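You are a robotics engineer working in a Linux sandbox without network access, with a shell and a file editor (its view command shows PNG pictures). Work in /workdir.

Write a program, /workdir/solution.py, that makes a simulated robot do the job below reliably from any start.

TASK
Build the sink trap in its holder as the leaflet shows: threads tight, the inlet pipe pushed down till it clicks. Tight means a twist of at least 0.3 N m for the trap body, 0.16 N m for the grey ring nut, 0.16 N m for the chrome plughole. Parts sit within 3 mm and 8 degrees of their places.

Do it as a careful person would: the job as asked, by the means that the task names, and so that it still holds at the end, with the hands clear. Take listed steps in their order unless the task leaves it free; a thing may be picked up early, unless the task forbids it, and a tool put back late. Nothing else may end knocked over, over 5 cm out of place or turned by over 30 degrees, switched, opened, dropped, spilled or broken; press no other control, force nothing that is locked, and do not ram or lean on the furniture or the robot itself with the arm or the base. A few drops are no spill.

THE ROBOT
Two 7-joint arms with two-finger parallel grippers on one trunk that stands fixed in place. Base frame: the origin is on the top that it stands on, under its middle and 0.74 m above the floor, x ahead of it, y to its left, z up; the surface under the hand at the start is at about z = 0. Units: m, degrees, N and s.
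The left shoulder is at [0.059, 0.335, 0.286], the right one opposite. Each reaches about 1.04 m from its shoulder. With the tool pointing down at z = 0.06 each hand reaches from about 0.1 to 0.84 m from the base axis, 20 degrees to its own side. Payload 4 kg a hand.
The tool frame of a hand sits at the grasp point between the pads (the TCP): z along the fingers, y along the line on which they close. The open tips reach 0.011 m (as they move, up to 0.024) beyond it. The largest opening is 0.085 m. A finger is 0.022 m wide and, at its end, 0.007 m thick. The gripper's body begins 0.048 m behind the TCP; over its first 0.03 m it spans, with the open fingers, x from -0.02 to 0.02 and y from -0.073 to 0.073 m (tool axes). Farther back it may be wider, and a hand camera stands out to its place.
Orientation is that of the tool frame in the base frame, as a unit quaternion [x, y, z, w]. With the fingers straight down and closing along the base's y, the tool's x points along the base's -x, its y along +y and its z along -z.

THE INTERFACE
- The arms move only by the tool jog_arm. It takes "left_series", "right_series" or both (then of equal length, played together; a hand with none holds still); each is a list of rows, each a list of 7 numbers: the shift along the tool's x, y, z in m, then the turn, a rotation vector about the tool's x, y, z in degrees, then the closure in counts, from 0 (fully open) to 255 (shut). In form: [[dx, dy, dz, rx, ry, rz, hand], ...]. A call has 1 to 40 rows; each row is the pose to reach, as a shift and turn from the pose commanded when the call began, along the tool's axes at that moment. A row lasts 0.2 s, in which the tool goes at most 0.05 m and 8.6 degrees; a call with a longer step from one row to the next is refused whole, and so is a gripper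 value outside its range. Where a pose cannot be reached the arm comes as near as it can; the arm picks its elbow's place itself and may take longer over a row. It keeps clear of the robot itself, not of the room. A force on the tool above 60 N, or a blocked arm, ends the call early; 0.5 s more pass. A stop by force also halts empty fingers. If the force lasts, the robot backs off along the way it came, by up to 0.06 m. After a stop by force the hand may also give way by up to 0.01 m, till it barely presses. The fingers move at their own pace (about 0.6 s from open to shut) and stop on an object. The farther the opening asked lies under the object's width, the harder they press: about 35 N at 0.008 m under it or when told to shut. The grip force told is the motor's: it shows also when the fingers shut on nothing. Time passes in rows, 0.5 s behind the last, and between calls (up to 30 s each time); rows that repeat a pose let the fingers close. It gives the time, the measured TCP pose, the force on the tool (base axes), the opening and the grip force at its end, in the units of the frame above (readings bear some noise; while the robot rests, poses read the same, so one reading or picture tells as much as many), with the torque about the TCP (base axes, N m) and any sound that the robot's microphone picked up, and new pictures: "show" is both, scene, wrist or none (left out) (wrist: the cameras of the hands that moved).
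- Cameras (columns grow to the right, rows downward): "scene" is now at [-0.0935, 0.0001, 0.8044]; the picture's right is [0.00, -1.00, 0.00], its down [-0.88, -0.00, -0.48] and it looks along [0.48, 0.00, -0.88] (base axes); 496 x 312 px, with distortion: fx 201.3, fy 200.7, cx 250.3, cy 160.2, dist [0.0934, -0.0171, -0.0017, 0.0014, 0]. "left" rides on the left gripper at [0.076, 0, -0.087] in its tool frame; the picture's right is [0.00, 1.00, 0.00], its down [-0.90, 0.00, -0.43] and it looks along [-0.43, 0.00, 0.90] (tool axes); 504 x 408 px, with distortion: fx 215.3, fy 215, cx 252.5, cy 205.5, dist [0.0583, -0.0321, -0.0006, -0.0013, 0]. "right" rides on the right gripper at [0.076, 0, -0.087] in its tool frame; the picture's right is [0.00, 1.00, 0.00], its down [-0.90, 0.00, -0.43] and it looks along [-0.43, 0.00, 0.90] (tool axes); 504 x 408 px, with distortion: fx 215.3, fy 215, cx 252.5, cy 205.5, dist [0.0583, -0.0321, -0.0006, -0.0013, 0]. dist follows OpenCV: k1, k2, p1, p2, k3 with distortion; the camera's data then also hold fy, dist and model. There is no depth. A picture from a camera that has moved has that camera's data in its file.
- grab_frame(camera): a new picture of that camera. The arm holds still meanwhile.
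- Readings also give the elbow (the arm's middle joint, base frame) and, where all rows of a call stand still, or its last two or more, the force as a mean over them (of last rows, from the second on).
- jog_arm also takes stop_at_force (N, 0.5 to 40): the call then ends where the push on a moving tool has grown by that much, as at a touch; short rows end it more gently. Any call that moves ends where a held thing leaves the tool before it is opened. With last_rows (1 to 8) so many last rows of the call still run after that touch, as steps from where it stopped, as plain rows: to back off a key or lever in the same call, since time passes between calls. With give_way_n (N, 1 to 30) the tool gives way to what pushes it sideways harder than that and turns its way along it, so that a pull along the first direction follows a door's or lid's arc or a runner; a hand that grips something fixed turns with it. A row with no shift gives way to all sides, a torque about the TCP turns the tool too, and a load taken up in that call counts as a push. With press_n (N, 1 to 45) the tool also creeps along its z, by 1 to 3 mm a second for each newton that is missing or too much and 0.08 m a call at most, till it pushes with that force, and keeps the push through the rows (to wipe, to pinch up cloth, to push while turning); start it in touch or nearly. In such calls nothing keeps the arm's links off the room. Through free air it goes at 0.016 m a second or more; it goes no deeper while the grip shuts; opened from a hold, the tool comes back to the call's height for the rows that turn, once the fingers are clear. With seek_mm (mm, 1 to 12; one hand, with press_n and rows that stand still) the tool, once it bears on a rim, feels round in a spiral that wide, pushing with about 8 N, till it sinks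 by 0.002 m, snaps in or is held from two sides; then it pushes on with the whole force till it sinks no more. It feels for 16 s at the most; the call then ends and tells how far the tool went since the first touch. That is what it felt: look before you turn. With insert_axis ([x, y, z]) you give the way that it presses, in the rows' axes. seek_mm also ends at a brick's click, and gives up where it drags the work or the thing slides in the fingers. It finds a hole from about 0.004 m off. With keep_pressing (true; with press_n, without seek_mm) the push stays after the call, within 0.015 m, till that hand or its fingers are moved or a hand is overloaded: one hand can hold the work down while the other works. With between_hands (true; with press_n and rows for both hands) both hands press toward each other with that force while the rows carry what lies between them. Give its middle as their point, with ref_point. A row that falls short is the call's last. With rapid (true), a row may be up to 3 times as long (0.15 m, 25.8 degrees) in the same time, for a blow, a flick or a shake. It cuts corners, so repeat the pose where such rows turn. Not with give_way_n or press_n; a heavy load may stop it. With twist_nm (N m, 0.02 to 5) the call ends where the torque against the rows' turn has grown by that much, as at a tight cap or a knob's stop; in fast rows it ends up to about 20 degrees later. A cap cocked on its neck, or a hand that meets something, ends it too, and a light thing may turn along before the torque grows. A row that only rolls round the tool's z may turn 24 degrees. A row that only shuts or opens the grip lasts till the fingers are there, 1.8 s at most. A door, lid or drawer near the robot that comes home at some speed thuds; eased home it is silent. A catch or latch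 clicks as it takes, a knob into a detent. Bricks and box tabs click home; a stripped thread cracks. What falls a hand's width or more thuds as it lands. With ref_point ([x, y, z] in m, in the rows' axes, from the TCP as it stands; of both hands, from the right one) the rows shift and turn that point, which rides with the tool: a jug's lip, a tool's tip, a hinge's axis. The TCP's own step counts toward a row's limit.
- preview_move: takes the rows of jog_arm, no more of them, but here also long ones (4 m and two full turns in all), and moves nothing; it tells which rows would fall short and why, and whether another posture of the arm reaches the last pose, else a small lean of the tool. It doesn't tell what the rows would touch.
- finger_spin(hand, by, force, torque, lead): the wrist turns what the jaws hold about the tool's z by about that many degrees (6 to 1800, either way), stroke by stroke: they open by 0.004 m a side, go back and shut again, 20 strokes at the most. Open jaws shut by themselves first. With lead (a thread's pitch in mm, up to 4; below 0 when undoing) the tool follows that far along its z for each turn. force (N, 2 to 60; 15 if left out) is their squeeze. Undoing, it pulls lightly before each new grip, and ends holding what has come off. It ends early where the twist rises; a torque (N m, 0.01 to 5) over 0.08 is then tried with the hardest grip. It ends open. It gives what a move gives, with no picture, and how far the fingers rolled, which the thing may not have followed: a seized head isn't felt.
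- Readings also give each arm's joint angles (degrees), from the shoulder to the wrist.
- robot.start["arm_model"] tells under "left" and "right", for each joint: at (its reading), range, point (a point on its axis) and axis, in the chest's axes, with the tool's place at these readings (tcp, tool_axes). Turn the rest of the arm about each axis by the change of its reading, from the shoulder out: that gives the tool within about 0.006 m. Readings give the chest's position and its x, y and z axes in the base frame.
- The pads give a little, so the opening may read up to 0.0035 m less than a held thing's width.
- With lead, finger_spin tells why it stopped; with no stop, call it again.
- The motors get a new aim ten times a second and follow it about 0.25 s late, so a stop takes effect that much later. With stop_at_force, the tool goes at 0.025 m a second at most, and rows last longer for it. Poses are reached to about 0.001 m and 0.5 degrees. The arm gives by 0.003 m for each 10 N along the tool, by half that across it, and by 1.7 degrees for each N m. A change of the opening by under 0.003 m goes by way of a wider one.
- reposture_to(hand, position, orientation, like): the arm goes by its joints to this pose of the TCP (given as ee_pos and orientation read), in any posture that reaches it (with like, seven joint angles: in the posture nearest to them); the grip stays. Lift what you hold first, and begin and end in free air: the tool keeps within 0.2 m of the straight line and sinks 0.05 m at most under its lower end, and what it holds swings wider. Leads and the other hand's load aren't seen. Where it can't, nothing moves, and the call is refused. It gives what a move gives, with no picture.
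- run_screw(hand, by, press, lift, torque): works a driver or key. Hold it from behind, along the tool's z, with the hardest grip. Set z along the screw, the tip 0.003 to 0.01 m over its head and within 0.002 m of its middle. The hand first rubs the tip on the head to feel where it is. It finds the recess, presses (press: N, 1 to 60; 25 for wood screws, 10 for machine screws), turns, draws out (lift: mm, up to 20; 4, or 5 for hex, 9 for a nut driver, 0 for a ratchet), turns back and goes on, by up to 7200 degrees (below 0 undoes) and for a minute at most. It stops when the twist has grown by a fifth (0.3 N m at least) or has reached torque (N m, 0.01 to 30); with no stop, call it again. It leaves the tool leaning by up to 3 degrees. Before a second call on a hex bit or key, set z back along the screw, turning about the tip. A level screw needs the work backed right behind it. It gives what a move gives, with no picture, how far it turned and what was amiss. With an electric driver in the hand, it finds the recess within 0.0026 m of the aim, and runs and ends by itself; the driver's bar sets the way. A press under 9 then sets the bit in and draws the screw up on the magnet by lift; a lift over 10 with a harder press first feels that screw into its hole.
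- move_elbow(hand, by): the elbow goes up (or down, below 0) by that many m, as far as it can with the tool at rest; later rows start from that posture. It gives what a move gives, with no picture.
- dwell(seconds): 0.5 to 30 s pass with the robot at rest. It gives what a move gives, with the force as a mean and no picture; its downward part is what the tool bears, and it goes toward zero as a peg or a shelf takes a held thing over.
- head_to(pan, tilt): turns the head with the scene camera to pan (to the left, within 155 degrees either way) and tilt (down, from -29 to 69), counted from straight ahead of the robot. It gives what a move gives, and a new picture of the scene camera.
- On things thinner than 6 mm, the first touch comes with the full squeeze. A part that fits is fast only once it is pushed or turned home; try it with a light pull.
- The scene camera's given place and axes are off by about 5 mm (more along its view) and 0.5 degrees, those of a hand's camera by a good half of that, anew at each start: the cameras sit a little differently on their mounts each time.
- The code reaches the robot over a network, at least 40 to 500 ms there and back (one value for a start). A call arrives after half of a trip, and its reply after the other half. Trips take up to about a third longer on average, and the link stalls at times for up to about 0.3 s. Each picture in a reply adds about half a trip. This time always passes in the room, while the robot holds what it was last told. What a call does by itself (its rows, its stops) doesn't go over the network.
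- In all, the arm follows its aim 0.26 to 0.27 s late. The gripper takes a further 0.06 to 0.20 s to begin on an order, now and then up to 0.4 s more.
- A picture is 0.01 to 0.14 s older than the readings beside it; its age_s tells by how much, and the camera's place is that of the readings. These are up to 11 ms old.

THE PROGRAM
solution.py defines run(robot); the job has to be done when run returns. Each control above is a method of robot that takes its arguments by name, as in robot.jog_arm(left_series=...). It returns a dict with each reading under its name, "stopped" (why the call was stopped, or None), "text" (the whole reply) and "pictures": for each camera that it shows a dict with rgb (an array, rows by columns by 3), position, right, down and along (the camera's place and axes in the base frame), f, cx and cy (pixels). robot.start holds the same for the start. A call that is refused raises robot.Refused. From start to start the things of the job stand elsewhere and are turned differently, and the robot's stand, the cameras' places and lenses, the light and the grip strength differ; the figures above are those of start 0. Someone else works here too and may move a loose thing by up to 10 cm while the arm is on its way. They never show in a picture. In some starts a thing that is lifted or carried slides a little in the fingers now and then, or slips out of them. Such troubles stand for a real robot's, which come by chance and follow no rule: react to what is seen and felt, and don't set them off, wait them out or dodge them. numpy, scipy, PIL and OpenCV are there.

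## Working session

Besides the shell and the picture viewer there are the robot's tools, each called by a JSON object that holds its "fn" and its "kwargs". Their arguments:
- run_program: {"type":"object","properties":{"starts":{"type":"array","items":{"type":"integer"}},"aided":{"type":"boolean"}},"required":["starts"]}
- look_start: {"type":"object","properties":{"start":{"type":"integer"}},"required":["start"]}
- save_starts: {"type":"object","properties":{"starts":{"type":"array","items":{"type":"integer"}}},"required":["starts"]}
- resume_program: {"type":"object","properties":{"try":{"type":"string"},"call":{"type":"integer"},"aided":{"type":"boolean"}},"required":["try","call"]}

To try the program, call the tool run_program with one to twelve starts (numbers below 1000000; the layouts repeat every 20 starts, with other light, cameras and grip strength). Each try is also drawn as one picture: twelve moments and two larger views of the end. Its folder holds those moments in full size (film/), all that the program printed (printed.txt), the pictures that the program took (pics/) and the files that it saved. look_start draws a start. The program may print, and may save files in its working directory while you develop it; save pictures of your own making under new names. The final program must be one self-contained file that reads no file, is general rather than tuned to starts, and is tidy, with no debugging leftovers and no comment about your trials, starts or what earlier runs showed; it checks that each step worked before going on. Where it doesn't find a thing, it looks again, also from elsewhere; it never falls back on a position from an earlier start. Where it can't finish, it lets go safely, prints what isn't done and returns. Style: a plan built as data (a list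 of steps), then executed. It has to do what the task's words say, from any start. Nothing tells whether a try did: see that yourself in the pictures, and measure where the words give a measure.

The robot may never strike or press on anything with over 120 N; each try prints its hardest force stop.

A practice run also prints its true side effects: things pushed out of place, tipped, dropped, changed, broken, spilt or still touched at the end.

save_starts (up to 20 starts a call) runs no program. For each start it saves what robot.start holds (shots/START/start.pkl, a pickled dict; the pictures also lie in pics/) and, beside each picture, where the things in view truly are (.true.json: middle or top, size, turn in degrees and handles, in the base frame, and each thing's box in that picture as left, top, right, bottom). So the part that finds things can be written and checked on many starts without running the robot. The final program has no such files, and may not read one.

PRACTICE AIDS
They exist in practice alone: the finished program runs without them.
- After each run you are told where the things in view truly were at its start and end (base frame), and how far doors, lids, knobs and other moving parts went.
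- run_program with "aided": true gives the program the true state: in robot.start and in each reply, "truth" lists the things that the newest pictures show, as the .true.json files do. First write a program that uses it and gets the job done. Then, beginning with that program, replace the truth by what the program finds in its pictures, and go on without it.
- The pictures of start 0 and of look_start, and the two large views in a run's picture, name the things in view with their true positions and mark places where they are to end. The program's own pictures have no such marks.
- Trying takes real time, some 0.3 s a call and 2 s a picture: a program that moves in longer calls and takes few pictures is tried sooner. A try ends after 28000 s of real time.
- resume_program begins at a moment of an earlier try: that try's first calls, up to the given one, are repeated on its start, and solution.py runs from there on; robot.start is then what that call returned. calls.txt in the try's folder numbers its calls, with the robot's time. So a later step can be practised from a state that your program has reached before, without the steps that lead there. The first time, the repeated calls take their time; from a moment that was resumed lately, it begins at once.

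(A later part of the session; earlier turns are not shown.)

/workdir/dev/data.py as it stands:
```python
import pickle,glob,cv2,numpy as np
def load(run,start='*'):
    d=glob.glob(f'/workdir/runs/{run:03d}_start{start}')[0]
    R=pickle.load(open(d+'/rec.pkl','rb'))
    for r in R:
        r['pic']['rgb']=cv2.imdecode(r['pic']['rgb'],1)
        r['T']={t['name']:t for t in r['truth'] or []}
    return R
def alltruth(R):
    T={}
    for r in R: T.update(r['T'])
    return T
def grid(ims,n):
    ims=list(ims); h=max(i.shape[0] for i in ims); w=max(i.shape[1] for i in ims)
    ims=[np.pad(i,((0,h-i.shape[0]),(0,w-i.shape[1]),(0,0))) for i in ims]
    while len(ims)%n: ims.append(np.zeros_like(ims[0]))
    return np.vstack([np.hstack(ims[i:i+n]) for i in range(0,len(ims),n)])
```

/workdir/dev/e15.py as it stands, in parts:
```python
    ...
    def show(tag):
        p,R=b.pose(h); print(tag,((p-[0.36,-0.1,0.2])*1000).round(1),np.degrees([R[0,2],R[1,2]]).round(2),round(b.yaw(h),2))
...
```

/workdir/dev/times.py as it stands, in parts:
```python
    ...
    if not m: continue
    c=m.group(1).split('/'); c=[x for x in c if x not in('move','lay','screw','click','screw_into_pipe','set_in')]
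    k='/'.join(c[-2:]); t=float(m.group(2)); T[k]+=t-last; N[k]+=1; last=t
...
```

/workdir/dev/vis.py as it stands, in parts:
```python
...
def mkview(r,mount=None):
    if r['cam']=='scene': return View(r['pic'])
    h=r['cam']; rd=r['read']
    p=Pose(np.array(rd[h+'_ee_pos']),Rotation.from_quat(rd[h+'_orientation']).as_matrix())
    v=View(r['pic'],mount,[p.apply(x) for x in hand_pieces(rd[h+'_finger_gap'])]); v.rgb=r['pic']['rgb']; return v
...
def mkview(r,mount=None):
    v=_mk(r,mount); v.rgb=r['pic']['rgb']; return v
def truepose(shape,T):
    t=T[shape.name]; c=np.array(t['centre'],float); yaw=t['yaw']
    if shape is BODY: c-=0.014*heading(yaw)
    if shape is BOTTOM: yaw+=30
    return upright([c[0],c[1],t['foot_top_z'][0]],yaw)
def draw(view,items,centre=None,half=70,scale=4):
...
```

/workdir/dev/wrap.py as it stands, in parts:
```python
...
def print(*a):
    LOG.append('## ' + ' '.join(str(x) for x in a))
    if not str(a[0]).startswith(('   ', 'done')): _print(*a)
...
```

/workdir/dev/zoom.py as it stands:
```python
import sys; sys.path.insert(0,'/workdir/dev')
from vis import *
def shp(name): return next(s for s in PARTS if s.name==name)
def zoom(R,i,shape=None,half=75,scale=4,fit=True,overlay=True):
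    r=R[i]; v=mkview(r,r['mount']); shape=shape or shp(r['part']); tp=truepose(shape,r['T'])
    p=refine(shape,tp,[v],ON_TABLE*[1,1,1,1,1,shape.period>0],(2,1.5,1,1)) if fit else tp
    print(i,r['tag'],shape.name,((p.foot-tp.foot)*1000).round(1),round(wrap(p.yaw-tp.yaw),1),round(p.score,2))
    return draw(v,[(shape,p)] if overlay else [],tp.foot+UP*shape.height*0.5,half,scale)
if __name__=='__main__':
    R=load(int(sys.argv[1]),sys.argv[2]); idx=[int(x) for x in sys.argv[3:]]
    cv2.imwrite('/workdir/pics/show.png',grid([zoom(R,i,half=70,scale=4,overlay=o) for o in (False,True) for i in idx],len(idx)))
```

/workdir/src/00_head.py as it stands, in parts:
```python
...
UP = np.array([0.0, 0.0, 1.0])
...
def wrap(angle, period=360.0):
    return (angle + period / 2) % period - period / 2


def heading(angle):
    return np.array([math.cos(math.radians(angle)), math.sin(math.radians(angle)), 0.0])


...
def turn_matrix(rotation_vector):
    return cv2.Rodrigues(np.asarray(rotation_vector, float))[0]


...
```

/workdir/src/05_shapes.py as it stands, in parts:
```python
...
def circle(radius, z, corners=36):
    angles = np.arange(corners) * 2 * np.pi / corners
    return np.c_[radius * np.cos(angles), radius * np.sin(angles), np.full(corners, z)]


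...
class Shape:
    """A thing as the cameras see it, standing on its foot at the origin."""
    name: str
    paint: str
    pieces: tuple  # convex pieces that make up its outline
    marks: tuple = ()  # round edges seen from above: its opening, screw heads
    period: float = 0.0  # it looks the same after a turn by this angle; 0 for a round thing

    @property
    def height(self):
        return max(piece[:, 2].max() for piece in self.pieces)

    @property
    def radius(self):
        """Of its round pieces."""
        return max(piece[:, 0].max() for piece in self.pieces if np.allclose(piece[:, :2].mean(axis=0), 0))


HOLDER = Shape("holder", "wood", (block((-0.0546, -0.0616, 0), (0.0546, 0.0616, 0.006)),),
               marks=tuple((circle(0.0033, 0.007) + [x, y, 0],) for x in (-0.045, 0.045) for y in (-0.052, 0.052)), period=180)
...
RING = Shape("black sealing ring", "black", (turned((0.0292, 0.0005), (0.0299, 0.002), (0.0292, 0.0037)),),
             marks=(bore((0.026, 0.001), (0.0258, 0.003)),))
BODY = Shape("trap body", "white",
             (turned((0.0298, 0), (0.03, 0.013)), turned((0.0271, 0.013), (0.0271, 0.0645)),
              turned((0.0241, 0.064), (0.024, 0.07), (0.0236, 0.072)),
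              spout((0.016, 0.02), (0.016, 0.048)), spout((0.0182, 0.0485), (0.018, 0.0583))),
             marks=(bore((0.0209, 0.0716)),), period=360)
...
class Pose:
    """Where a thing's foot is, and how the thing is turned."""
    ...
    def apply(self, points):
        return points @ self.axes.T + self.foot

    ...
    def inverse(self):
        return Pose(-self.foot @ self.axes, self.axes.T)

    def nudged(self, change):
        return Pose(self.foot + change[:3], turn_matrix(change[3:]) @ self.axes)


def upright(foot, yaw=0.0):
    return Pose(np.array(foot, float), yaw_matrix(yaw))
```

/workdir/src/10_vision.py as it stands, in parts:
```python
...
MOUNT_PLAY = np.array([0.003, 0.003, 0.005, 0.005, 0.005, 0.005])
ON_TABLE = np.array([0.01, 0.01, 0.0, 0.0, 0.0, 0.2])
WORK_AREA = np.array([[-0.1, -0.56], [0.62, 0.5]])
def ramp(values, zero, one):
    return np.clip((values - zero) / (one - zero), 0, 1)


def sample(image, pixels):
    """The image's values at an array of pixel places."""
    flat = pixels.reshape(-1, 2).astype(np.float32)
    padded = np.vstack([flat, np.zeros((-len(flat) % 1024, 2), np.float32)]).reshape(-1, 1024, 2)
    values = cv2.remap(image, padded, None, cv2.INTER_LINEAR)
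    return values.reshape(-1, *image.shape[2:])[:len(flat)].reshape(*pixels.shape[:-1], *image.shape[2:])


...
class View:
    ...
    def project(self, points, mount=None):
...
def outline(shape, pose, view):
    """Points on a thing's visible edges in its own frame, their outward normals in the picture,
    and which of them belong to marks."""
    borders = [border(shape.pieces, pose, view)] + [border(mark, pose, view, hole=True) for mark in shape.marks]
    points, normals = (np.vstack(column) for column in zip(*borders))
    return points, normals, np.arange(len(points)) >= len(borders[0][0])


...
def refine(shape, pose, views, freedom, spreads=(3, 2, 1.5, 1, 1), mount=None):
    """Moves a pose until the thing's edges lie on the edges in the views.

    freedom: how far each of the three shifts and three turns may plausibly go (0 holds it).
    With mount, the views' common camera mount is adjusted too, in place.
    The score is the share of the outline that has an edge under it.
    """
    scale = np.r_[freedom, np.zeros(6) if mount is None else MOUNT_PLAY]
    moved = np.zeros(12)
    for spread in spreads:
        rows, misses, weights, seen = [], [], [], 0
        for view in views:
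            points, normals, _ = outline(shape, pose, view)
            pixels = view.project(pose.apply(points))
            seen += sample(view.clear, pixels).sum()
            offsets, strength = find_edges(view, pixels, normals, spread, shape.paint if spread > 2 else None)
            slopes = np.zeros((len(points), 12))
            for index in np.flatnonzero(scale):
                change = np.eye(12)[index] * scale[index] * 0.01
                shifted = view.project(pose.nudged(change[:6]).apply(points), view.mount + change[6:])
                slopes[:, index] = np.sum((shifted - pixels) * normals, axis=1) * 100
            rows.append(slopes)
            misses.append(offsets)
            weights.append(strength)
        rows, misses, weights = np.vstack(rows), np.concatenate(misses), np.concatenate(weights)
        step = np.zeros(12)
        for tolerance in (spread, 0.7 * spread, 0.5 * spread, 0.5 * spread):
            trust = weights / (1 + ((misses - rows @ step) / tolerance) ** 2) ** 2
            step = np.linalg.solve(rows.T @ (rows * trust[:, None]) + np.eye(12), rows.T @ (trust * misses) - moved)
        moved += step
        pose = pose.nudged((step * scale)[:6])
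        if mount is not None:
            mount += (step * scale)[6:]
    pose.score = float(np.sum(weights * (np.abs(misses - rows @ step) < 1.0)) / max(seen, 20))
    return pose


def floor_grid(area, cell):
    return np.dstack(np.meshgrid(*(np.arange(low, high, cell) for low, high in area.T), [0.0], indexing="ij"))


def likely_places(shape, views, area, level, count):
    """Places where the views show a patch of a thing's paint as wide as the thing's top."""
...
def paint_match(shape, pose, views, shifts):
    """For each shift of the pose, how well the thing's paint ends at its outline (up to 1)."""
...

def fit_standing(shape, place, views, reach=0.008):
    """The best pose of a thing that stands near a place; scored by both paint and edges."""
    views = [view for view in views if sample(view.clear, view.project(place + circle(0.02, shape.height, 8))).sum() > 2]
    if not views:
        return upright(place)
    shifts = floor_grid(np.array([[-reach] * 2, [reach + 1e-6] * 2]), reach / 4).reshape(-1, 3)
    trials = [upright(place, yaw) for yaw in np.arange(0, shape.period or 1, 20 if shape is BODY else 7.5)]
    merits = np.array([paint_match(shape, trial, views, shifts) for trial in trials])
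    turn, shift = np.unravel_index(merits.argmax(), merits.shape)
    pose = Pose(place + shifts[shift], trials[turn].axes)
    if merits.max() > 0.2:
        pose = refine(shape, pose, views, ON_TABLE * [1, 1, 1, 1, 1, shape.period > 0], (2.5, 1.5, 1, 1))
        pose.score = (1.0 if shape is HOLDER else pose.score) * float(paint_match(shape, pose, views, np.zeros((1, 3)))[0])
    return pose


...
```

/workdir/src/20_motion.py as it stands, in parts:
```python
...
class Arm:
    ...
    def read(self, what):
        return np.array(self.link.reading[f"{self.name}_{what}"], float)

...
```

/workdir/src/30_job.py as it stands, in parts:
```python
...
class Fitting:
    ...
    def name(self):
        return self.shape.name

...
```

```bash
cd /workdir; grep -E "hold_pipe|SIP|screw_into_pipe/(move|tighten/regrip) " runs/029_start20/log.txt runs/029_start22/log.txt | sed 's/screw_into_pipe/SIP/; s/runs.029_//; s/log.txt//' | cut -c1-230; cat dev/kin.py | head -60; python3 - <<'E'
import sys; sys.path.insert(0,'/workdir/dev')
from data import *
for s in (20,22):
    R=load(29,s)
    for i,r in enumerate(R):
        T=r['T']
        if i>=18: print(s,i,r['n'],r['tag'][-28:],r['part'],[ (k[5:],T[k]['yaw']) for k in ('trap bottom','trap body') if k in T])
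E
```

```text
start20/:406 SIP/move r t748.0 p[0.3702, -0.0286, 0.1812] y-70.0 z[0.1 0.2] F[0.1, 0.8, 0.4] T[-0.05, -0.01, -0.02] g0.0726/0.1 J[22, 28, -31, 100, 17, 57, 50] 
start20/:407 SIP/hold_pipe/travel/move l t753.0 p[0.3673, 0.057, 0.2976] y-90.5 z[ -0.6 -51.8] F[-4.9, 8.8, 1.2] T[0.11, 0.08, -0.21] g0.0732/5.3 J[-8, 18, -8, 127, -72, 68, -39] 
start20/:408 SIP/hold_pipe/move l t755.2 p[0.369, 0.0526, 0.1479] y-89.9 z[  0.1 -57.3] F[0.8, -0.1, 0.0] T[-0.01, 0.03, 0.0] g0.0699/0.2 J[-21, 67, -19, 128, -81, 68, 10] 
start20/:409 SIP/hold_pipe/settle/move l t756.0 p[0.3686, 0.0559, 0.146] y-89.9 z[  0.1 -57.3] F[0.5, -0.6, 0.1] T[-0.01, -0.01, -0.01] g0.0699/0.1 J[-21, 68, -18, 128, -80, 68, 11] 
start20/:410 SIP/hold_pipe/move l t759.9 p[0.3677, -0.0239, 0.1458] y-90.0 z[ -0.  -57.3] F[-0.3, 0.1, -0.2] T[0.02, 0.02, -0.01] g0.0699/0.0 J[-11, 70, -25, 127, -95, 65, 16] 
start20/:411 SIP/hold_pipe/set_fingers l t761.5 p[0.3678, -0.0234, 0.146] y-89.8 z[  0.2 -57.2] F[0.0, 0.8, 1.2] T[0.1, -0.04, 0.02] g0.0483/35.3 J[-11, 70, -25, 128, -95, 65, 16] heard: snap
start20/:412 SIP/hold_pipe l t762.7 p[0.3673, -0.0238, 0.1459] y-87.0 z[  3.  -57.2] F[0.2, 0.8, 2.8] T[0.0, 0.01, 0.07] g0.0483/35.2 J[-11, 71, -25, 130, -99, 66, 21] 
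start20/:414 SIP/tighten/regrip r t765.0 p[0.3686, -0.0318, 0.1797] y-59.7 z[0.1 0.1] F[-0.5, 0.0, 0.4] T[-0.02, 0.01, 0.0] g0.0719/0.0 J[20, 28, -34, 100, 18, 57, 59] 
start20/:430 SIP/tighten/regrip r t791.2 p[0.3702, -0.0299, 0.1785] y-60.1 z[0.4 0.2] F[0.4, 0.4, 0.0] T[-0.03, 0.02, 0.0] g0.0726/0.1 J[21, 28, -34, 100, 19, 57, 58] 
start20/:446 SIP/move l t815.7 p[0.3669, 0.0559, 0.1456] y-89.8 z[  0.2 -57.3] F[-0.1, -0.5, 0.2] T[0.0, 0.03, -0.02] g0.0708/0.0 J[-21, 68, -18, 128, -81, 68, 11] 
start20/:447 SIP/move l t817.4 p[0.3772, 0.0612, 0.2845] y-88.2 z[  0.8 -50.9] F[1.2, 5.3, -19.1] T[-1.94, 0.04, -0.12] g0.0699/0.0 J[-7, 19, -7, 127, -73, 66, -40] 
start22/:422 SIP/move r t911.8 p[0.3682, -0.0293, 0.1797] y-70.0 z[-0.2 -0. ] F[-0.1, 0.6, 0.9] T[0.01, -0.02, 0.0] g0.0724/0.0 J[22, 28, -32, 100, 18, 57, 50] 
start22/:423 SIP/hold_pipe/travel/move l t917.0 p[0.3695, 0.0584, 0.3007] y-90.0 z[ -0.2 -52. ] F[-1.6, 4.5, 3.3] T[0.1, 0.14, -0.14] g0.0727/2.5 J[-7, 18, -7, 127, -73, 69, -39] 
start22/:424 SIP/hold_pipe/move l t918.9 p[0.3581, 0.047, 0.2638] y-91.1 z[ -1.  -57.2] F[-1.7, 0.1, 6.6] T[0.46, 0.05, 0.14] g0.0744/0.8 J[-22, 51, -22, 133, -82, 75, -3] stops so far: 1 / stopped in row 5 (left hand): the arm wa
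start22/:425 SIP/hold_pipe/settle/move l t920.8 p[0.3725, 0.06, 0.23] y-90.0 z[  0.3 -56.3] F[1.6, 0.9, 3.3] T[0.31, 0.0, -0.03] g0.0709/0.0 J[-20, 65, -18, 128, -79, 83, 7] heard: pop / stops so far: 2 / stopped in row 4 (left ha
start22/:426 SIP/hold_pipe/settle/move l t922.3 p[0.367, 0.0556, 0.1449] y-89.9 z[  0.1 -57.3] F[-0.1, -0.7, 0.7] T[0.02, 0.02, -0.01] g0.0704/0.2 J[-17, 67, -13, 128, -82, 74, 13] stops so far: 2
start22/:427 SIP/hold_pipe/settle/move l t923.4 p[0.3677, 0.0544, 0.1463] y-89.8 z[  0.2 -57.3] F[0.2, -0.2, -0.1] T[0.0, 0.03, -0.02] g0.0704/0.1 J[-17, 66, -13, 128, -82, 74, 12] stops so far: 2
start22/:428 SIP/hold_pipe/move l t927.6 p[0.3687, -0.0144, 0.1458] y-89.8 z[  0.2 -57.3] F[-0.6, 0.5, -0.8] T[0.0, 0.0, 0.02] g0.0704/0.4 J[-8, 68, -18, 128, -94, 71, 15] stops so far: 2 / stopped in row 9 (left hand): the force 
class Kin:
    def __init__(s, start, h):
        m=start['arm_model'][h]
        s.at=np.array(m['at']); s.rng=np.array(m['range']); s.pt=np.array(m['point']); s.ax=np.array(m['axis'])
        s.ax/=np.linalg.norm(s.ax,axis=1)[:,None]
        s.tcp=np.array(m['tcp']); s.R=np.array(m['tool_axes']).T
        s.C=np.array(start['chest axes']).T; s.c=np.array(start['chest position'])
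    def fk(s,q):
        R=s.C.copy(); t=s.c.copy(); pts=[]; axs=[]
        for i in range(7):
            pts.append(R@s.pt[i]+t); axs.append(R@s.ax[i])
            Ri=Rot.from_rotvec(s.ax[i]*math.radians(q[i]-s.at[i])).as_matrix()
            t=t+R@(s.pt[i]-Ri@s.pt[i]); R=R@Ri
        return R@s.tcp+t, R@s.R, np.array(pts), np.array(axs)
    def ik(s,p,R,q0,iters=60,pull=0.3):
        q=np.array(q0,float)
        for it in range(iters):
            t,Rt,pts,axs=s.fk(q)
            e=np.r_[p-t,0.3*Rot.from_matrix(R@Rt.T).as_rotvec()]
            J=np.vstack([np.cross(axs,t-pts).T,0.3*axs.T])
            Jp=J.T@np.linalg.inv(J@J.T+1e-5*np.eye(6))
            g=np.zeros(7); g[2]=-math.radians(q[2])
            dq=Jp@e+(pull if it<iters-8 else 0)*(np.eye(7)-Jp@J)@g
            dq=np.degrees(dq); dq*=min(1,15/max(np.abs(dq).max(),1e-9))
            q=np.clip(q+dq,s.rng[:,0],s.rng[:,1])
        return q,np.linalg.norm(e)
20 18 76 lay/set_in/pick/sight/look trap bottom [('bottom', -4.0), ('body', -7.0)]
20 19 79 lay/set_in/pick/sight/look trap bottom [('bottom', -4.0), ('body', -7.0)]
20 20 82 lay/set_in/pick/look trap bottom [('bottom', -4.0), ('body', -7.0)]
20 21 85 /set_in/look_at_fingers/look trap bottom [('bottom', -30.0), ('body', -7.0)]
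20 22 94 lay/finish/inspect/look trap bottom [('bottom', -30.0), ('body', -7.0)]
20 23 97 lay/finish/inspect/look trap bottom [('bottom', -30.0), ('body', -7.0)]
20 24 103 lay/set_in/pick/sight/look black sealing ring [('bottom', -30.0), ('body', -7.0)]
20 25 106 lay/set_in/pick/sight/look black sealing ring [('bottom', -30.0), ('body', -7.0)]
20 26 109 lay/set_in/pick/look black sealing ring [('bottom', -30.0), ('body', -7.0)]
20 27 112 /set_in/look_at_fingers/look black sealing ring [('bottom', -30.0), ('body', -7.0)]
20 28 119 lay/finish/inspect/look black sealing ring [('bottom', -30.0), ('body', -7.0)]
20 29 122 lay/finish/inspect/look black sealing ring [('bottom', -30.0), ('body', -7.0)]
20 30 128 screw/set_in/pick/sight/look trap body [('bottom', -30.0), ('body', -7.0)]
20 31 131 screw/set_in/pick/sight/look trap body [('bottom', -30.0), ('body', -7.0)]
20 32 134 screw/set_in/pick/look trap body [('bottom', -30.0), ('body', -7.0)]
20 33 140 /set_in/look_at_fingers/look trap body [('bottom', -30.0), ('body', -95.0)]
20 34 194 screw/finish/inspect/look trap body [('bottom', -33.0), ('body', -89.0)]
20 35 197 screw/finish/inspect/look trap body [('bottom', -33.0), ('body', -89.0)]
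20 36 207 lay/set_in/pick/sight/look red seal [('bottom', -33.0), ('body', -89.0)]
20 37 210 lay/set_in/pick/sight/look red seal [('bottom', -33.0), ('body', -89.0)]
20 38 213 lay/set_in/pick/look red seal [('bottom', -33.0), ('body', -89.0)]
20 39 216 /set_in/look_at_fingers/look red seal [('bottom', -33.0), ('body', -89.0)]
20 40 223 lay/finish/inspect/look red seal [('bottom', -33.0), ('body', -89.0)]
20 41 226 lay/finish/inspect/look red seal [('bottom', -33.0), ('body', -89.0)]
20 42 236 screw/set_in/pick/sight/look grey ring nut [('bottom', -33.0), ('body', -89.0)]
20 43 239 screw/set_in/pick/sight/look grey ring nut [('bottom', -33.0), ('body', -89.0)]
20 44 242 screw/set_in/pick/look grey ring nut [('bottom', -33.0), ('body', -89.0)]
20 45 245 /set_in/look_at_fingers/look grey ring nut [('bottom', -33.0), ('body', -89.0)]
20 46 301 screw/finish/inspect/look grey ring nut [('bottom', -32.0), ('body', -88.0)]
20 47 304 screw/finish/inspect/look grey ring nut [('bottom', -32.0), ('body', -88.0)]
20 48 310 click/set_in/pick/sight/look inlet pipe [('bottom', -32.0), ('body', -88.0)]
20 49 313 click/set_in/pick/sight/look inlet pipe [('bottom', -32.0), ('body', -88.0)]
20 50 316 click/set_in/pick/look inlet pipe [('bottom', -32.0), ('body', -88.0)]
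20 51 325 click/set_in/pick/sight/look inlet pipe [('bottom', -32.0), ('body', -88.0)]
20 52 329 click/set_in/pick/sight/look inlet pipe [('bottom', -32.0), ('body', -88.0)]
20 53 332 click/set_in/pick/look inlet pipe [('bottom', -32.0), ('body', -88.0)]
20 54 335 /set_in/look_at_fingers/look inlet pipe [('bottom', -32.0), ('body', -88.0)]
20 55 344 click/finish/inspect/look inlet pipe [('bottom', -32.0), ('body', -88.0)]
20 56 347 click/finish/inspect/look inlet pipe [('bottom', -32.0), ('body', -88.0)]
20 57 353 _pipe/set_in/pick/sight/look chrome plughole [('bottom', -32.0), ('body', -88.0)]
20 58 356 _pipe/set_in/pick/sight/look chrome plughole [('bottom', -32.0), ('body', -88.0)]
20 59 361 w_into_pipe/set_in/pick/look chrome plughole [('bottom', -32.0), ('body', -88.0)]
20 60 364 /set_in/look_at_fingers/look chrome plughole [('bottom', -32.0), ('body', -88.0)]
20 61 456 nto_pipe/finish/inspect/look chrome plughole [('bottom', -30.0), ('body', -86.0)]
20 62 459 nto_pipe/finish/inspect/look chrome plughole [('bottom', -30.0), ('body', -86.0)]
20 63 465 lay/set_in/pick/sight/look blue stopper [('bottom', -30.0), ('body', -86.0)]
20 64 468 lay/set_in/pick/sight/look blue stopper [('bottom', -30.0), ('body', -86.0)]
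20 65 471 lay/set_in/pick/look blue stopper [('bottom', -30.0), ('body', -86.0)]
20 66 474 /set_in/look_at_fingers/look blue stopper [('bottom', -30.0), ('body', -86.0)]
20 67 481 lay/finish/inspect/look blue stopper [('bottom', -30.0), ('body', -86.0)]
20 68 484 lay/finish/inspect/look blue stopper [('bottom', -30.0), ('body', -86.0)]
22 18 73 lay/set_in/pick/sight/look trap bottom [('bottom', -61.0), ('body', 130.0)]
22 19 77 lay/set_in/pick/sight/look trap bottom [('bottom', -61.0), ('body', 130.0)]
22 20 80 lay/set_in/pick/look trap bottom [('bottom', -61.0), ('body', 130.0)]
22 21 83 /set_in/look_at_fingers/look trap bottom [('bottom', -30.0), ('body', 130.0)]
22 22 90 lay/finish/inspect/look trap bottom [('bottom', -30.0), ('body', 130.0)]
22 23 93 lay/finish/inspect/look trap bottom [('bottom', -30.0), ('body', 130.0)]
22 24 99 lay/set_in/pick/sight/look black sealing ring [('bottom', -30.0), ('body', 130.0)]
22 25 102 lay/set_in/pick/sight/look black sealing ring [('bottom', -30.0), ('body', 130.0)]
22 26 105 lay/set_in/pick/look black sealing ring [('bottom', -30.0), ('body', 130.0)]
22 27 108 /set_in/look_at_fingers/look black sealing ring [('bottom', -30.0), ('body', 130.0)]
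22 28 116 lay/finish/inspect/look black sealing ring [('bottom', -30.0), ('body', 130.0)]
22 29 119 lay/finish/inspect/look black sealing ring [('bottom', -30.0), ('body', 130.0)]
22 30 126 screw/set_in/pick/sight/look trap body [('bottom', -30.0), ('body', 130.0)]
22 31 129 screw/set_in/pick/sight/look trap body [('bottom', -30.0), ('body', 130.0)]
22 32 134 crew/set_in/pick/search/look trap body [('bottom', -30.0), ('body', 130.0)]
22 33 137 crew/set_in/pick/search/look trap body [('bottom', -30.0), ('body', 130.0)]
22 34 142 screw/set_in/pick/sight/look trap body [('bottom', -30.0), ('body', 130.0)]
22 35 145 screw/set_in/pick/sight/look trap body [('bottom', -30.0), ('body', 130.0)]
22 36 150 crew/set_in/pick/search/look trap body [('bottom', -30.0), ('body', 130.0)]
22 37 153 crew/set_in/pick/search/look trap body [('bottom', -30.0), ('body', 130.0)]
22 38 158 screw/set_in/pick/sight/look trap body [('bottom', -30.0), ('body', 130.0)]
22 39 161 screw/set_in/pick/sight/look trap body [('bottom', -30.0), ('body', 130.0)]
22 40 164 screw/set_in/pick/look trap body [('bottom', -30.0), ('body', 130.0)]
22 41 167 /set_in/look_at_fingers/look trap body [('bottom', -30.0), ('body', -97.0)]
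22 42 218 screw/finish/inspect/look trap body [('bottom', -33.0), ('body', -95.0)]
22 43 221 screw/finish/inspect/look trap body [('bottom', -33.0), ('body', -95.0)]
22 44 231 lay/set_in/pick/sight/look red seal [('bottom', -33.0), ('body', -95.0)]
22 45 235 lay/set_in/pick/sight/look red seal [('bottom', -33.0), ('body', -95.0)]
22 46 238 lay/set_in/pick/look red seal [('bottom', -33.0), ('body', -95.0)]
22 47 242 /set_in/look_at_fingers/look red seal [('bottom', -33.0), ('body', -95.0)]
22 48 250 lay/finish/inspect/look red seal [('bottom', -33.0), ('body', -95.0)]
22 49 253 lay/finish/inspect/look red seal [('bottom', -33.0), ('body', -95.0)]
22 50 262 screw/set_in/pick/sight/look grey ring nut [('bottom', -33.0), ('body', -95.0)]
22 51 265 screw/set_in/pick/sight/look grey ring nut [('bottom', -33.0), ('body', -95.0)]
22 52 268 screw/set_in/pick/look grey ring nut [('bottom', -33.0), ('body', -95.0)]
22 53 271 /set_in/look_at_fingers/look grey ring nut [('bottom', -33.0), ('body', -95.0)]
22 54 329 screw/finish/inspect/look grey ring nut [('bottom', -33.0), ('body', -97.0)]
22 55 332 screw/finish/inspect/look grey ring nut [('bottom', -33.0), ('body', -97.0)]
22 56 341 click/set_in/pick/sight/look inlet pipe [('bottom', -33.0), ('body', -97.0)]
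22 57 344 click/set_in/pick/sight/look inlet pipe [('bottom', -33.0), ('body', -97.0)]
22 58 347 click/set_in/pick/look inlet pipe [('bottom', -33.0), ('body', -97.0)]
22 59 350 /set_in/look_at_fingers/look inlet pipe [('bottom', -33.0), ('body', -97.0)]
22 60 359 click/finish/inspect/look inlet pipe [('bottom', -33.0), ('body', -97.0)]
22 61 362 click/finish/inspect/look inlet pipe [('bottom', -33.0), ('body', -97.0)]
22 62 372 _pipe/set_in/pick/sight/look chrome plughole [('bottom', -33.0), ('body', -97.0)]
22 63 375 _pipe/set_in/pick/sight/look chrome plughole [('bottom', -33.0), ('body', -97.0)]
22 64 379 w_into_pipe/set_in/pick/look chrome plughole [('bottom', -33.0), ('body', -97.0)]
22 65 382 /set_in/look_at_fingers/look chrome plughole [('bottom', -33.0), ('body', -97.0)]
```

```bash
cd /workdir; python3 - <<'E'
import sys; sys.path.insert(0,'/workdir/dev')
from zoom import *
ims=[]
for s,idx in ((20,(30,31,32,33)),(22,(30,31,34,35)),(22,(38,39,40,41))):
    R=load(29,s)
    for i in idx:
        r=R[i]; v=mkview(r,r['mount']); tp=truepose(BODY,r['T'])
        p=fit_standing(BODY,tp.foot,[v],0.006)
        print(s,i,r['cam'],((p.foot-tp.foot)*1000).round(1),round(wrap(p.yaw-tp.yaw),1),round(p.score,2))
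        ims.append(draw(v,[(BODY,p)],tp.foot+UP*0.04,110,1.5))
cv2.imwrite('/workdir/pics/show.png',grid(ims,4))
E
```

```text
20 30 left [-0.6  0.4  0. ] 8.3 0.39
20 31 left [-0.7  0.4  0. ] 5.4 0.39
20 32 left [-0.  -0.7  0. ] -131.6 0.29
20 33 left [0.5 0.5 0. ] -5.4 0.45
22 30 left [-0.3 -0.3  0. ] 7.6 0.36
22 31 left [-0.4  0.1  0. ] 9.0 0.27
22 34 left [-0.3  0.   0. ] 7.1 0.34
22 35 left [-0.3  0.1  0. ] 8.6 0.29
22 38 left [-0.7 -0.3  0. ] -3.0 0.48
22 39 left [-0.6 -0.5  0. ] 6.9 0.39
22 40 left [-0.1 -0.4  0. ] 11.2 0.38
22 41 left [-0.9 -0.   0. ] -2.1 0.35
```

View /workdir/pics/show.png

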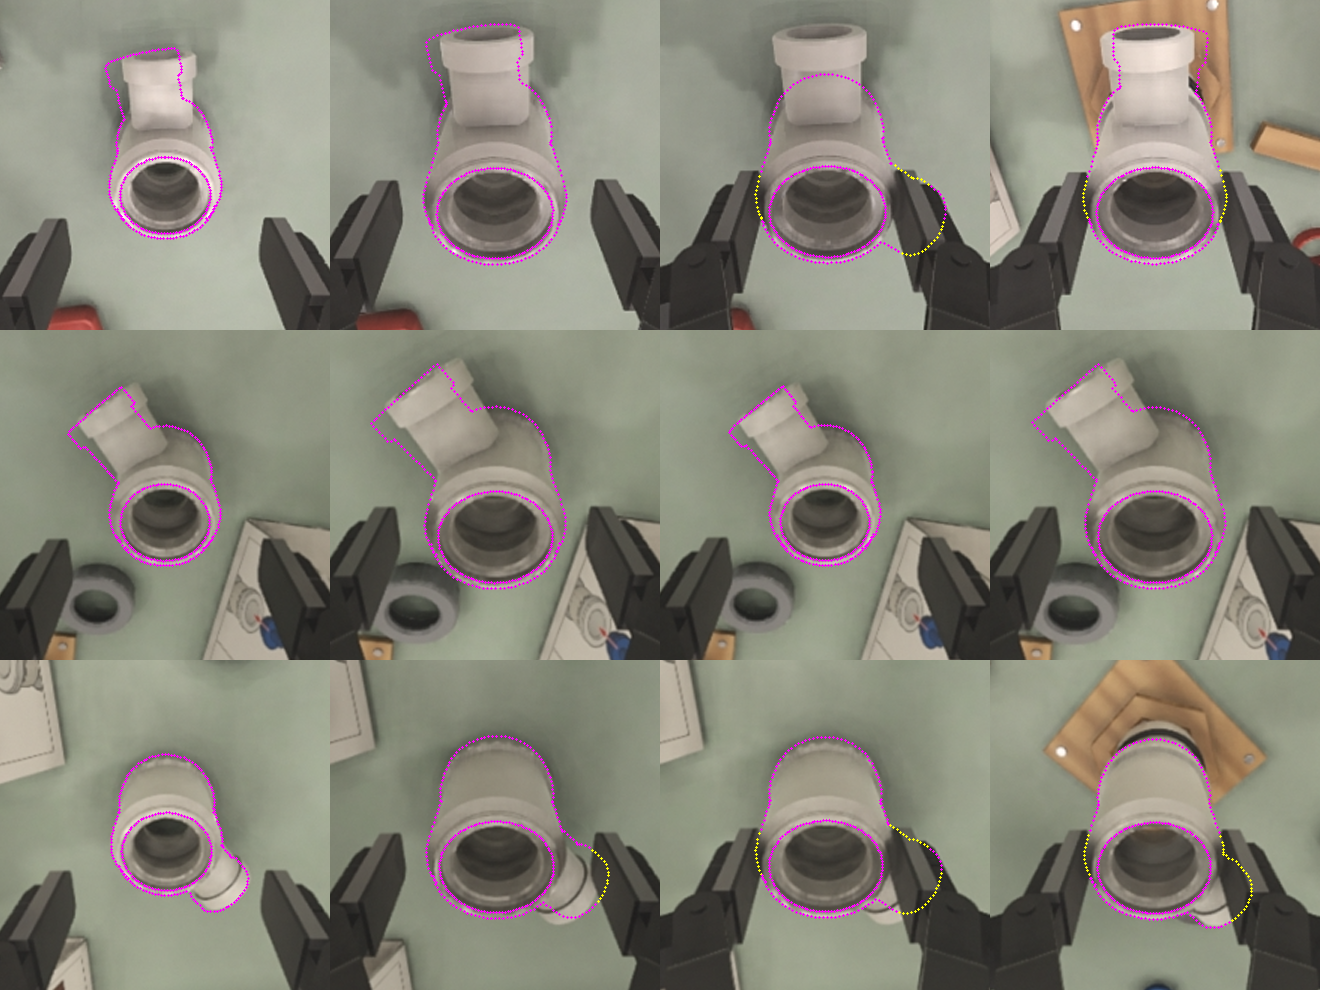

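```bash
cd /workdir; mkdir -p old; cp -r src old/src_029; python3 - <<'E'
import re
p='src/05_shapes.py'; s=open(p).read()
s=s.replace('''    def nudged(self, change):
        return Pose(self.foot + change[:3], turn_matrix(change[3:]) @ self.axes)
''','''    def nudged(self, change, pivot):
        """Shifted, and turned about a point on its axis at the height of the pivot."""
        axes = turn_matrix(change[3:]) @ self.axes
        return Pose(self.foot + change[:3] + pivot * (self.axes - axes)[:, 2], axes)
''')
s=s.replace('''    @property
    def radius(self):''','''    @property
    def pivot(self):
        return 0.7 * self.height

    @property
    def radius(self):''')
open(p,'w').write(s)

p='src/10_vision.py'; s=open(p).read()
s=s.replace("pose.nudged(change[:6]).apply(points)","pose.nudged(change[:6], shape.pivot).apply(points)")
s=s.replace("pose = pose.nudged((step * scale)[:6])","pose = pose.nudged((step * scale)[:6], shape.pivot)")
s=s.replace('''    scale = np.r_[freedom, np.zeros(6) if mount is None else MOUNT_PLAY]
''','''    scale = np.r_[freedom[:5], freedom[5] * (shape.period > 0 or pose.tilt > 30), MOUNT_PLAY * (mount is not None)]
''')
i=s.index("def fit_standing"); 
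s=s[:i]+'''def fit_resting(shape, pose, views, reach, turn):
    """The best pose of a thing within reach and turn of a pose on the table; scored by both paint and edges."""
    views = [view for view in views if sample(view.clear, view.project(pose.foot + circle(0.02, shape.height, 8))).sum() > 2]
    if not views:
        return Pose(pose.foot, pose.axes)
    step = min(20.0, turn / 4)
    for turns, span in ((np.arange(-turn, turn, step or 1), reach), (np.linspace(-step, step, 9) * 0.7, reach / 4)):
        shifts = floor_grid(np.array([[-span] * 2, [span + 1e-6] * 2]), span / 4).reshape(-1, 3)
        trials = [pose.nudged(np.r_[np.zeros(5), angle], shape.pivot) for angle in (np.radians(turns) if turn else [0.0])]
        merits = np.array([paint_match(shape, trial, views, shifts) for trial in trials])
        best, shift = np.unravel_index(merits.argmax(), merits.shape)
        pose = Pose(trials[best].foot + shifts[shift], trials[best].axes)
        if merits.max() < 0.2:
            return pose
    pose = refine(shape, pose, views, ON_TABLE, (2.5, 1.5, 1, 1))
    pose.score = (1.0 if shape is HOLDER else pose.score) * float(paint_match(shape, pose, views, np.zeros((1, 3)))[0])
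    return pose


def edge_match(shape, pose, views, changes, width):
    """For each change of the pose, how much contrast lies across the thing's outline (up to 1)."""
    pivot = pose.apply(UP * shape.pivot)
    turns = Rotation.from_rotvec(changes[:, 3:]).as_matrix()
    total, weight = np.zeros(len(changes)), np.full(len(changes), 1.0)
    for view in views:
        points, normals, _ = outline(shape, pose, view)
        pixels = view.project((pose.apply(points) - pivot) @ turns.transpose(0, 2, 1) + pivot + changes[:, None, :3])
        inner, outer = pixels - width * normals, pixels + width * normals
        clear = sample(view.clear, inner) * sample(view.clear, outer)
        contrast = np.linalg.norm(sample(view.contrast, inner) - sample(view.contrast, outer), axis=2)
        total += np.sum(clear * np.sqrt(ramp(contrast, 0.02, 0.3)), axis=1)
        weight += clear.sum(axis=1)
    return total / weight


def fit_freely(shape, pose, views, freedom):
    """The best pose of a thing that is probably at this pose, but may be off by a few times the freedom."""
    near = refine(shape, pose, views, freedom, (2, 2, 1.5, 1, 1))
    dice = np.random.default_rng(0)
    freedom = freedom * [1, 1, 1, 1, 1, shape.period > 0]
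    changes = np.zeros((1, 6))
    for spread, width, keep in ((2.5, 3.0, 40), (0.7, 2.0, 20), (0.3, 1.2, 20)):
        changes = np.repeat(changes, 2000 // len(changes), axis=0) + dice.normal(size=(2000, 6)) * freedom * spread
        changes = changes[edge_match(shape, pose, views, changes, width).argsort()[::-1][:keep]]
    far = refine(shape, pose.nudged(changes[0], shape.pivot), views, freedom, (2, 2, 1.5, 1, 1))
    return far if far.score > near.score + 0.05 else near


def find_things(shapes, views, area=WORK_AREA, taken=(), count=8):
    """Shares out the free places that show something among the things sought, the best matches first."""
    matches = [(shape, fit_resting(shape, upright(place), views, 0.008, shape.period / 2))
               for shape in shapes for level in ((0.010, 0.0) if shape is RING else (0.0,))
               for place in likely_places(shape, views, area, level, count)]
    found, taken = {}, list(taken)
    for shape, pose in sorted(matches, key=lambda match: -match[1].score):
        free = all(np.linalg.norm((pose.foot - place)[:2]) > 0.035 for place in taken)
        if pose.score > 0.25 and shape not in found and free:
            found[shape] = pose
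            taken.append(pose.foot)
    return found
'''
open(p,'w').write(s)
E
cat > dev/t1.py <<'E'
import sys,time; sys.path.insert(0,'/workdir/dev')
from zoom import *
rng=np.random.default_rng(1)
for run,s in ((29,20),(29,22),(29,21),(26,21),(26,22),(26,30)):
    R=load(run,s); out={}
    for i,r in enumerate(R):
        if not (r['tag'].endswith('sight/look') or 'closeups' in r['tag']): continue
        sh=shp(r['part']); v=mkview(r,r['mount']); tp=truepose(sh,r['T'])
        p0=upright(tp.foot+np.r_[rng.normal(size=2)*0.002,0],tp.yaw+rng.normal()*5)
        t=time.time(); p=fit_resting(sh,p0,[v],0.006,min(sh.period/2,20)); t=time.time()-t
        neg=max(fit_resting(sh,upright(tp.foot+d*heading(a),tp.yaw),[v],0.006,min(sh.period/2,20)).score for a,d in ((0,0.015),(120,0.02),(240,0.04)))
        out.setdefault(sh.name,[]).append(f"{np.linalg.norm(p.foot-tp.foot)*1000:.1f}/{wrap(p.yaw-tp.yaw,sh.period) if sh.period else 0:.0f}/{p.score:.2f}/{neg:.2f}")
    print(run,s)
    for k,v in out.items(): print('  ',k[-8:],' '.join(v))
E
time python3 dev/t1.py
```

```text
29 20
   p bottom 0.5/-2/0.55/0.00 0.9/-0/0.59/0.00
   ing ring 0.1/0/0.80/0.00 0.5/0/0.73/0.00
   rap body 0.8/0/0.58/0.00 0.8/0/0.55/0.00
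   red seal 0.4/0/0.90/0.00 0.3/0/0.86/0.00
   ring nut 0.3/0/0.67/0.00 0.7/0/0.66/0.00
   let pipe 0.9/0/0.54/0.00 0.3/0/0.49/0.00 0.5/0/0.65/0.00 0.2/0/0.62/0.00
   plughole 0.6/0/0.56/0.00 0.5/0/0.50/0.00
    stopper 0.6/0/0.81/0.00 0.7/0/0.71/0.00
29 22
   p bottom 0.9/1/0.62/0.00 1.3/0/0.54/0.00
   ing ring 0.8/0/0.86/0.00 0.7/0/0.80/0.00
   rap body 0.5/-0/0.54/0.00 0.4/-0/0.47/0.00 0.3/-0/0.52/0.00 0.4/0/0.49/0.00 0.8/-1/0.55/0.00 0.7/-1/0.52/0.00
   red seal 0.8/0/0.88/0.00 0.5/0/0.88/0.00
   ring nut 0.3/0/0.57/0.00 0.3/0/0.64/0.00
   let pipe 0.6/0/0.55/0.00 0.5/0/0.50/0.00
   plughole 0.4/0/0.60/0.00 0.3/0/0.58/0.00
29 21
   p bottom 0.7/5/0.55/0.00 1.1/-1/0.55/0.00
26 21
   p bottom 0.5/0/0.68/0.00 0.9/-1/0.54/0.00 0.7/-1/0.55/0.00 0.5/-7/0.70/0.00 0.8/-1/0.41/0.21
   ing ring 0.5/0/0.85/0.00 0.7/0/0.78/0.00 0.8/0/0.80/0.00 0.7/0/0.73/0.00 0.6/0/0.87/0.00
   rap body 0.2/0/0.69/0.00 0.3/0/0.50/0.00 0.4/-0/0.59/0.00 0.4/-0/0.73/0.00 0.2/-0/0.37/0.00
   red seal 0.3/0/0.89/0.00 0.3/0/0.89/0.00 0.3/0/0.82/0.00 0.6/0/0.83/0.00
   ring nut 0.6/0/0.49/0.00 0.9/0/0.59/0.00 0.8/0/0.61/0.00 0.7/0/0.67/0.00 0.9/0/0.63/0.00
   let pipe 1.0/0/0.67/0.00 0.3/0/0.45/0.00 0.3/0/0.62/0.00 0.5/0/0.75/0.00 0.6/0/0.34/0.00
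   plughole 1.0/0/0.71/0.00 1.9/0/0.45/0.00 0.6/0/0.69/0.00 0.8/0/0.68/0.00
    stopper 0.5/0/0.79/0.00 1.5/0/0.82/0.00 0.6/0/0.74/0.00 1.0/0/0.85/0.00
26 22
   p bottom 0.9/0/0.61/0.09 1.0/-2/0.58/0.00 1.2/-21/0.55/0.00 0.8/3/0.68/0.00 1.0/-1/0.52/0.17
   ing ring 0.9/0/0.74/0.00 0.6/0/0.73/0.00 0.7/0/0.85/0.00 0.2/0/0.78/0.00 0.8/0/0.84/0.00
   rap body 0.7/-1/0.57/0.00 0.7/-0/0.45/0.00 0.8/-0/0.50/0.00 0.3/-0/0.67/0.00 0.6/-0/0.41/0.11
   red seal 0.3/0/0.89/0.00 0.8/0/0.87/0.00 0.6/0/0.88/0.00
   ring nut 0.4/0/0.56/0.00 0.2/0/0.65/0.04 0.4/0/0.57/0.00 0.3/0/0.67/0.00
   let pipe 0.6/0/0.57/0.00 0.6/0/0.38/0.00 0.6/0/0.54/0.00 0.8/0/0.76/0.00 0.2/0/0.31/0.00
   plughole 0.8/0/0.61/0.00 1.4/0/0.39/0.00 1.0/0/0.68/0.00 1.1/0/0.70/0.00 1.2/0/0.29/0.08
    stopper 0.4/0/0.75/0.00
26 30
   p bottom 0.5/-2/0.67/0.00 0.3/0/0.42/0.00 0.3/2/0.53/0.00 0.2/-1/0.63/0.00 0.7/1/0.31/0.00
   ing ring 0.3/0/0.67/0.00 0.5/0/0.37/0.00 0.4/0/0.74/0.00 0.5/0/0.65/0.00 10.3/0/0.00/0.00
   rap body 0.5/-1/0.62/0.22 0.8/-0/0.47/0.00 0.7/0/0.55/0.00 0.4/0/0.65/0.00 0.8/0/0.41/0.12
   red seal 0.6/0/0.90/0.00 0.8/0/0.90/0.00 0.8/0/0.89/0.00 0.8/0/0.88/0.00 0.9/0/0.88/0.00
   ring nut 0.3/0/0.63/0.00 0.8/0/0.68/0.00 0.4/0/0.63/0.63
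   let pipe 0.5/0/0.60/0.00 0.0/0/0.46/0.00 0.7/0/0.59/0.00 0.9/0/0.72/0.00 0.4/0/0.43/0.00
   plughole 0.8/0/0.69/0.00 1.3/0/0.34/0.00 1.0/0/0.62/0.00 1.2/0/0.78/0.00 0.8/0/0.26/0.26
    stopper 0.6/0/0.78/0.00 1.0/0/0.55/0.00 1.0/0/0.80/0.00 1.0/0/0.88/0.00 0.9/0/0.52/0.53
real	0m32.280s
user	0m31.479s
sys	0m0.624s
```

```bash
cd /workdir; cat > dev/t2.py <<'E'
import sys,time; sys.path.insert(0,'/workdir/dev')
from zoom import *
rng=np.random.default_rng(1)
IN=np.array([0.002, 0.0003, 0.002, 0.003, 0.04, 0.05]); ON=np.array([0.002, 0.002, 0.002, 0.04, 0.04, 0.1])
def err(p,q,sh):
    d=np.linalg.norm(p.apply(UP*sh.pivot)-q.apply(UP*sh.pivot))*1000
    return f"{d:.1f}/{np.degrees(np.arccos(min(1,p.axes[:,2]@q.axes[:,2]))):.0f}/{p.score:.2f}"
for run,s in ((29,20),(29,22)):
    R=load(run,s)
    for i,r in enumerate(R):
        if 'look_at_fingers' in r['tag']:
            sh=shp(r['part']); v=mkview(r,r['mount']); h=r['cam']; rd=r['read']
            tool=Pose(np.array(rd[h+'_ee_pos']),Rotation.from_quat(rd[h+'_orientation']).as_matrix())
            v.origin, v.axes = tool.inverse().apply(v.origin), v.axes @ tool.axes
            g=Pose(*r['grip']); o=[]
            for ch in ((0,0,0,0,0,0),(0,0,-0.004,0,0,0),(0.004,0,0,0,0,0),(0,0,-0.008,0,0,0),(-0.004,0,-0.003,0,0.12,0),(0.003,0,-0.005,0,-0.17,0)):
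                t=time.time(); p=fit_freely(sh,g.nudged(np.array(ch),sh.pivot),[v],IN); t=time.time()-t
                o.append(err(p,g,sh))
            print(s,'hand',sh.name[-8:],' '.join(o),round(t,1))
        if 'inspect' in r['tag'] and 'inspect' in R[i-1]['tag']:
            sh=shp(r['part']); vs=[mkview(x,x['mount']) for x in (R[i-1],r)]
            if sh.name not in r['T']: continue
            tp=truepose(sh,r['T']); o=[]
            for ch in ((0,0,0,0,0,0),(0,0,-0.004,0,0,0),(0.004,0,-0.003,0,0,0),(0,0,-0.01,0,0,0),(-0.004,0,-0.006,0,0.15,0),(0.003,0.004,-0.005,0.15,-0.1,0)):
                t=time.time(); p=fit_freely(sh,tp.nudged(np.array(ch),sh.pivot),vs,ON); t=time.time()-t
                o.append(err(p,tp,sh))
            print(s,'top ',sh.name[-8:],' '.join(o),round(t,1))
E
time python3 dev/t2.py
```

```text
20 hand p bottom 0.6/0/0.93 0.6/0/0.93 0.7/0/0.93 0.7/0/0.93 0.7/0/0.92 0.6/0/0.93 0.6
20 top  p bottom 0.6/0/0.95 0.6/0/0.95 0.6/0/0.95 0.6/0/0.95 0.6/0/0.95 0.6/0/0.94 1.0
20 hand ing ring 0.3/0/0.96 0.2/0/0.96 0.2/0/0.96 0.3/1/0.96 0.3/0/0.96 0.3/1/0.96 0.5
20 top  ing ring 1.7/2/0.76 1.1/2/0.72 1.7/3/0.75 1.8/2/0.76 1.7/3/0.76 1.7/2/0.76 0.7
20 hand rap body 1.5/0/0.89 1.1/1/0.93 1.1/1/0.93 1.4/0/0.88 1.1/0/0.92 1.1/1/0.94 0.7
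20 top  rap body 0.9/0/0.94 0.9/0/0.94 0.9/0/0.94 0.9/0/0.93 0.9/0/0.93 0.9/0/0.93 1.2
20 hand red seal 1.2/0/0.98 2.2/0/0.96 1.2/1/0.98 1.5/0/0.98 1.9/1/0.96 1.6/1/0.98 0.3
20 top  red seal 1.0/1/0.91 1.1/1/0.91 1.0/1/0.92 1.0/1/0.91 1.0/1/0.91 1.0/1/0.92 0.6
20 hand ring nut 0.4/0/0.96 0.5/0/0.95 0.5/1/0.95 0.6/0/0.95 0.5/1/0.95 0.5/0/0.95 0.4
20 top  ring nut 0.4/1/0.96 0.4/1/0.95 0.5/1/0.95 0.5/1/0.95 0.5/0/0.95 0.5/1/0.95 0.8
20 hand let pipe 0.6/0/0.86 0.7/0/0.85 0.7/0/0.85 0.8/1/0.86 0.7/0/0.85 0.7/1/0.85 0.6
20 top  let pipe 0.7/2/0.82 0.7/1/0.81 0.7/2/0.83 0.7/2/0.82 0.7/2/0.82 0.9/3/0.83 0.8
20 hand plughole 0.3/0/0.81 0.5/0/0.82 0.5/0/0.83 0.7/0/0.85 1.4/1/0.83 0.7/1/0.82 0.4
20 top  plughole 1.8/2/0.70 1.6/2/0.71 1.8/2/0.71 1.8/2/0.71 1.7/2/0.71 1.8/2/0.71 0.8
20 hand  stopper 0.7/0/0.91 1.0/1/0.85 1.2/1/0.95 0.6/1/0.89 1.1/10/0.89 0.8/0/0.91 0.2
20 top   stopper 1.4/1/0.99 1.4/1/1.00 1.4/1/1.00 1.5/0/1.00 1.4/0/1.00 1.4/1/0.99 0.4
22 hand p bottom 0.5/0/0.92 0.5/0/0.92 0.6/0/0.93 0.5/1/0.92 0.5/1/0.91 0.6/1/0.92 0.5
22 top  p bottom 0.7/0/0.96 0.7/0/0.96 0.7/0/0.96 0.7/0/0.96 0.8/0/0.96 0.7/0/0.96 1.0
22 hand ing ring 0.9/0/0.98 1.0/0/0.98 1.1/1/0.99 1.0/1/0.98 0.8/1/0.99 1.0/1/0.98 0.5
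22 top  ing ring 1.0/2/0.74 0.8/2/0.75 2.5/4/0.75 2.5/4/0.75 2.6/4/0.76 2.5/5/0.75 0.8
22 hand rap body 0.8/0/0.78 1.0/0/0.82 1.0/0/0.78 0.9/0/0.81 4.2/2/0.76 1.0/0/0.82 0.6
22 top  rap body 0.8/1/0.92 0.8/1/0.92 0.8/1/0.91 0.8/1/0.91 0.8/1/0.91 0.8/1/0.92 1.2
22 hand red seal 2.0/0/0.98 2.4/0/0.98 1.4/1/0.97 1.7/1/0.97 2.0/0/0.98 1.9/1/0.97 0.4
22 top  red seal 0.9/0/0.95 1.0/0/0.96 0.9/0/0.95 0.9/0/0.95 0.9/0/0.95 0.9/0/0.95 0.5
22 hand ring nut 0.2/0/0.84 0.2/0/0.84 0.2/0/0.85 0.2/0/0.84 0.2/0/0.83 0.2/0/0.85 0.4
22 top  ring nut 0.5/0/0.94 0.5/0/0.94 0.5/0/0.94 0.5/0/0.94 0.5/1/0.94 0.5/1/0.94 0.6
22 hand let pipe 0.5/0/0.86 0.7/0/0.85 0.6/1/0.86 0.7/0/0.84 0.7/1/0.87 0.7/0/0.85 0.5
22 top  let pipe 0.5/1/0.89 0.5/1/0.89 0.4/1/0.89 0.4/1/0.89 0.3/2/0.90 0.5/1/0.88 0.9
22 hand plughole 0.7/1/0.76 0.7/0/0.78 0.7/1/0.78 0.8/1/0.79 1.3/2/0.74 0.7/1/0.81 0.5
real	1m50.838s
user	1m49.283s
sys	0m13.468s
```

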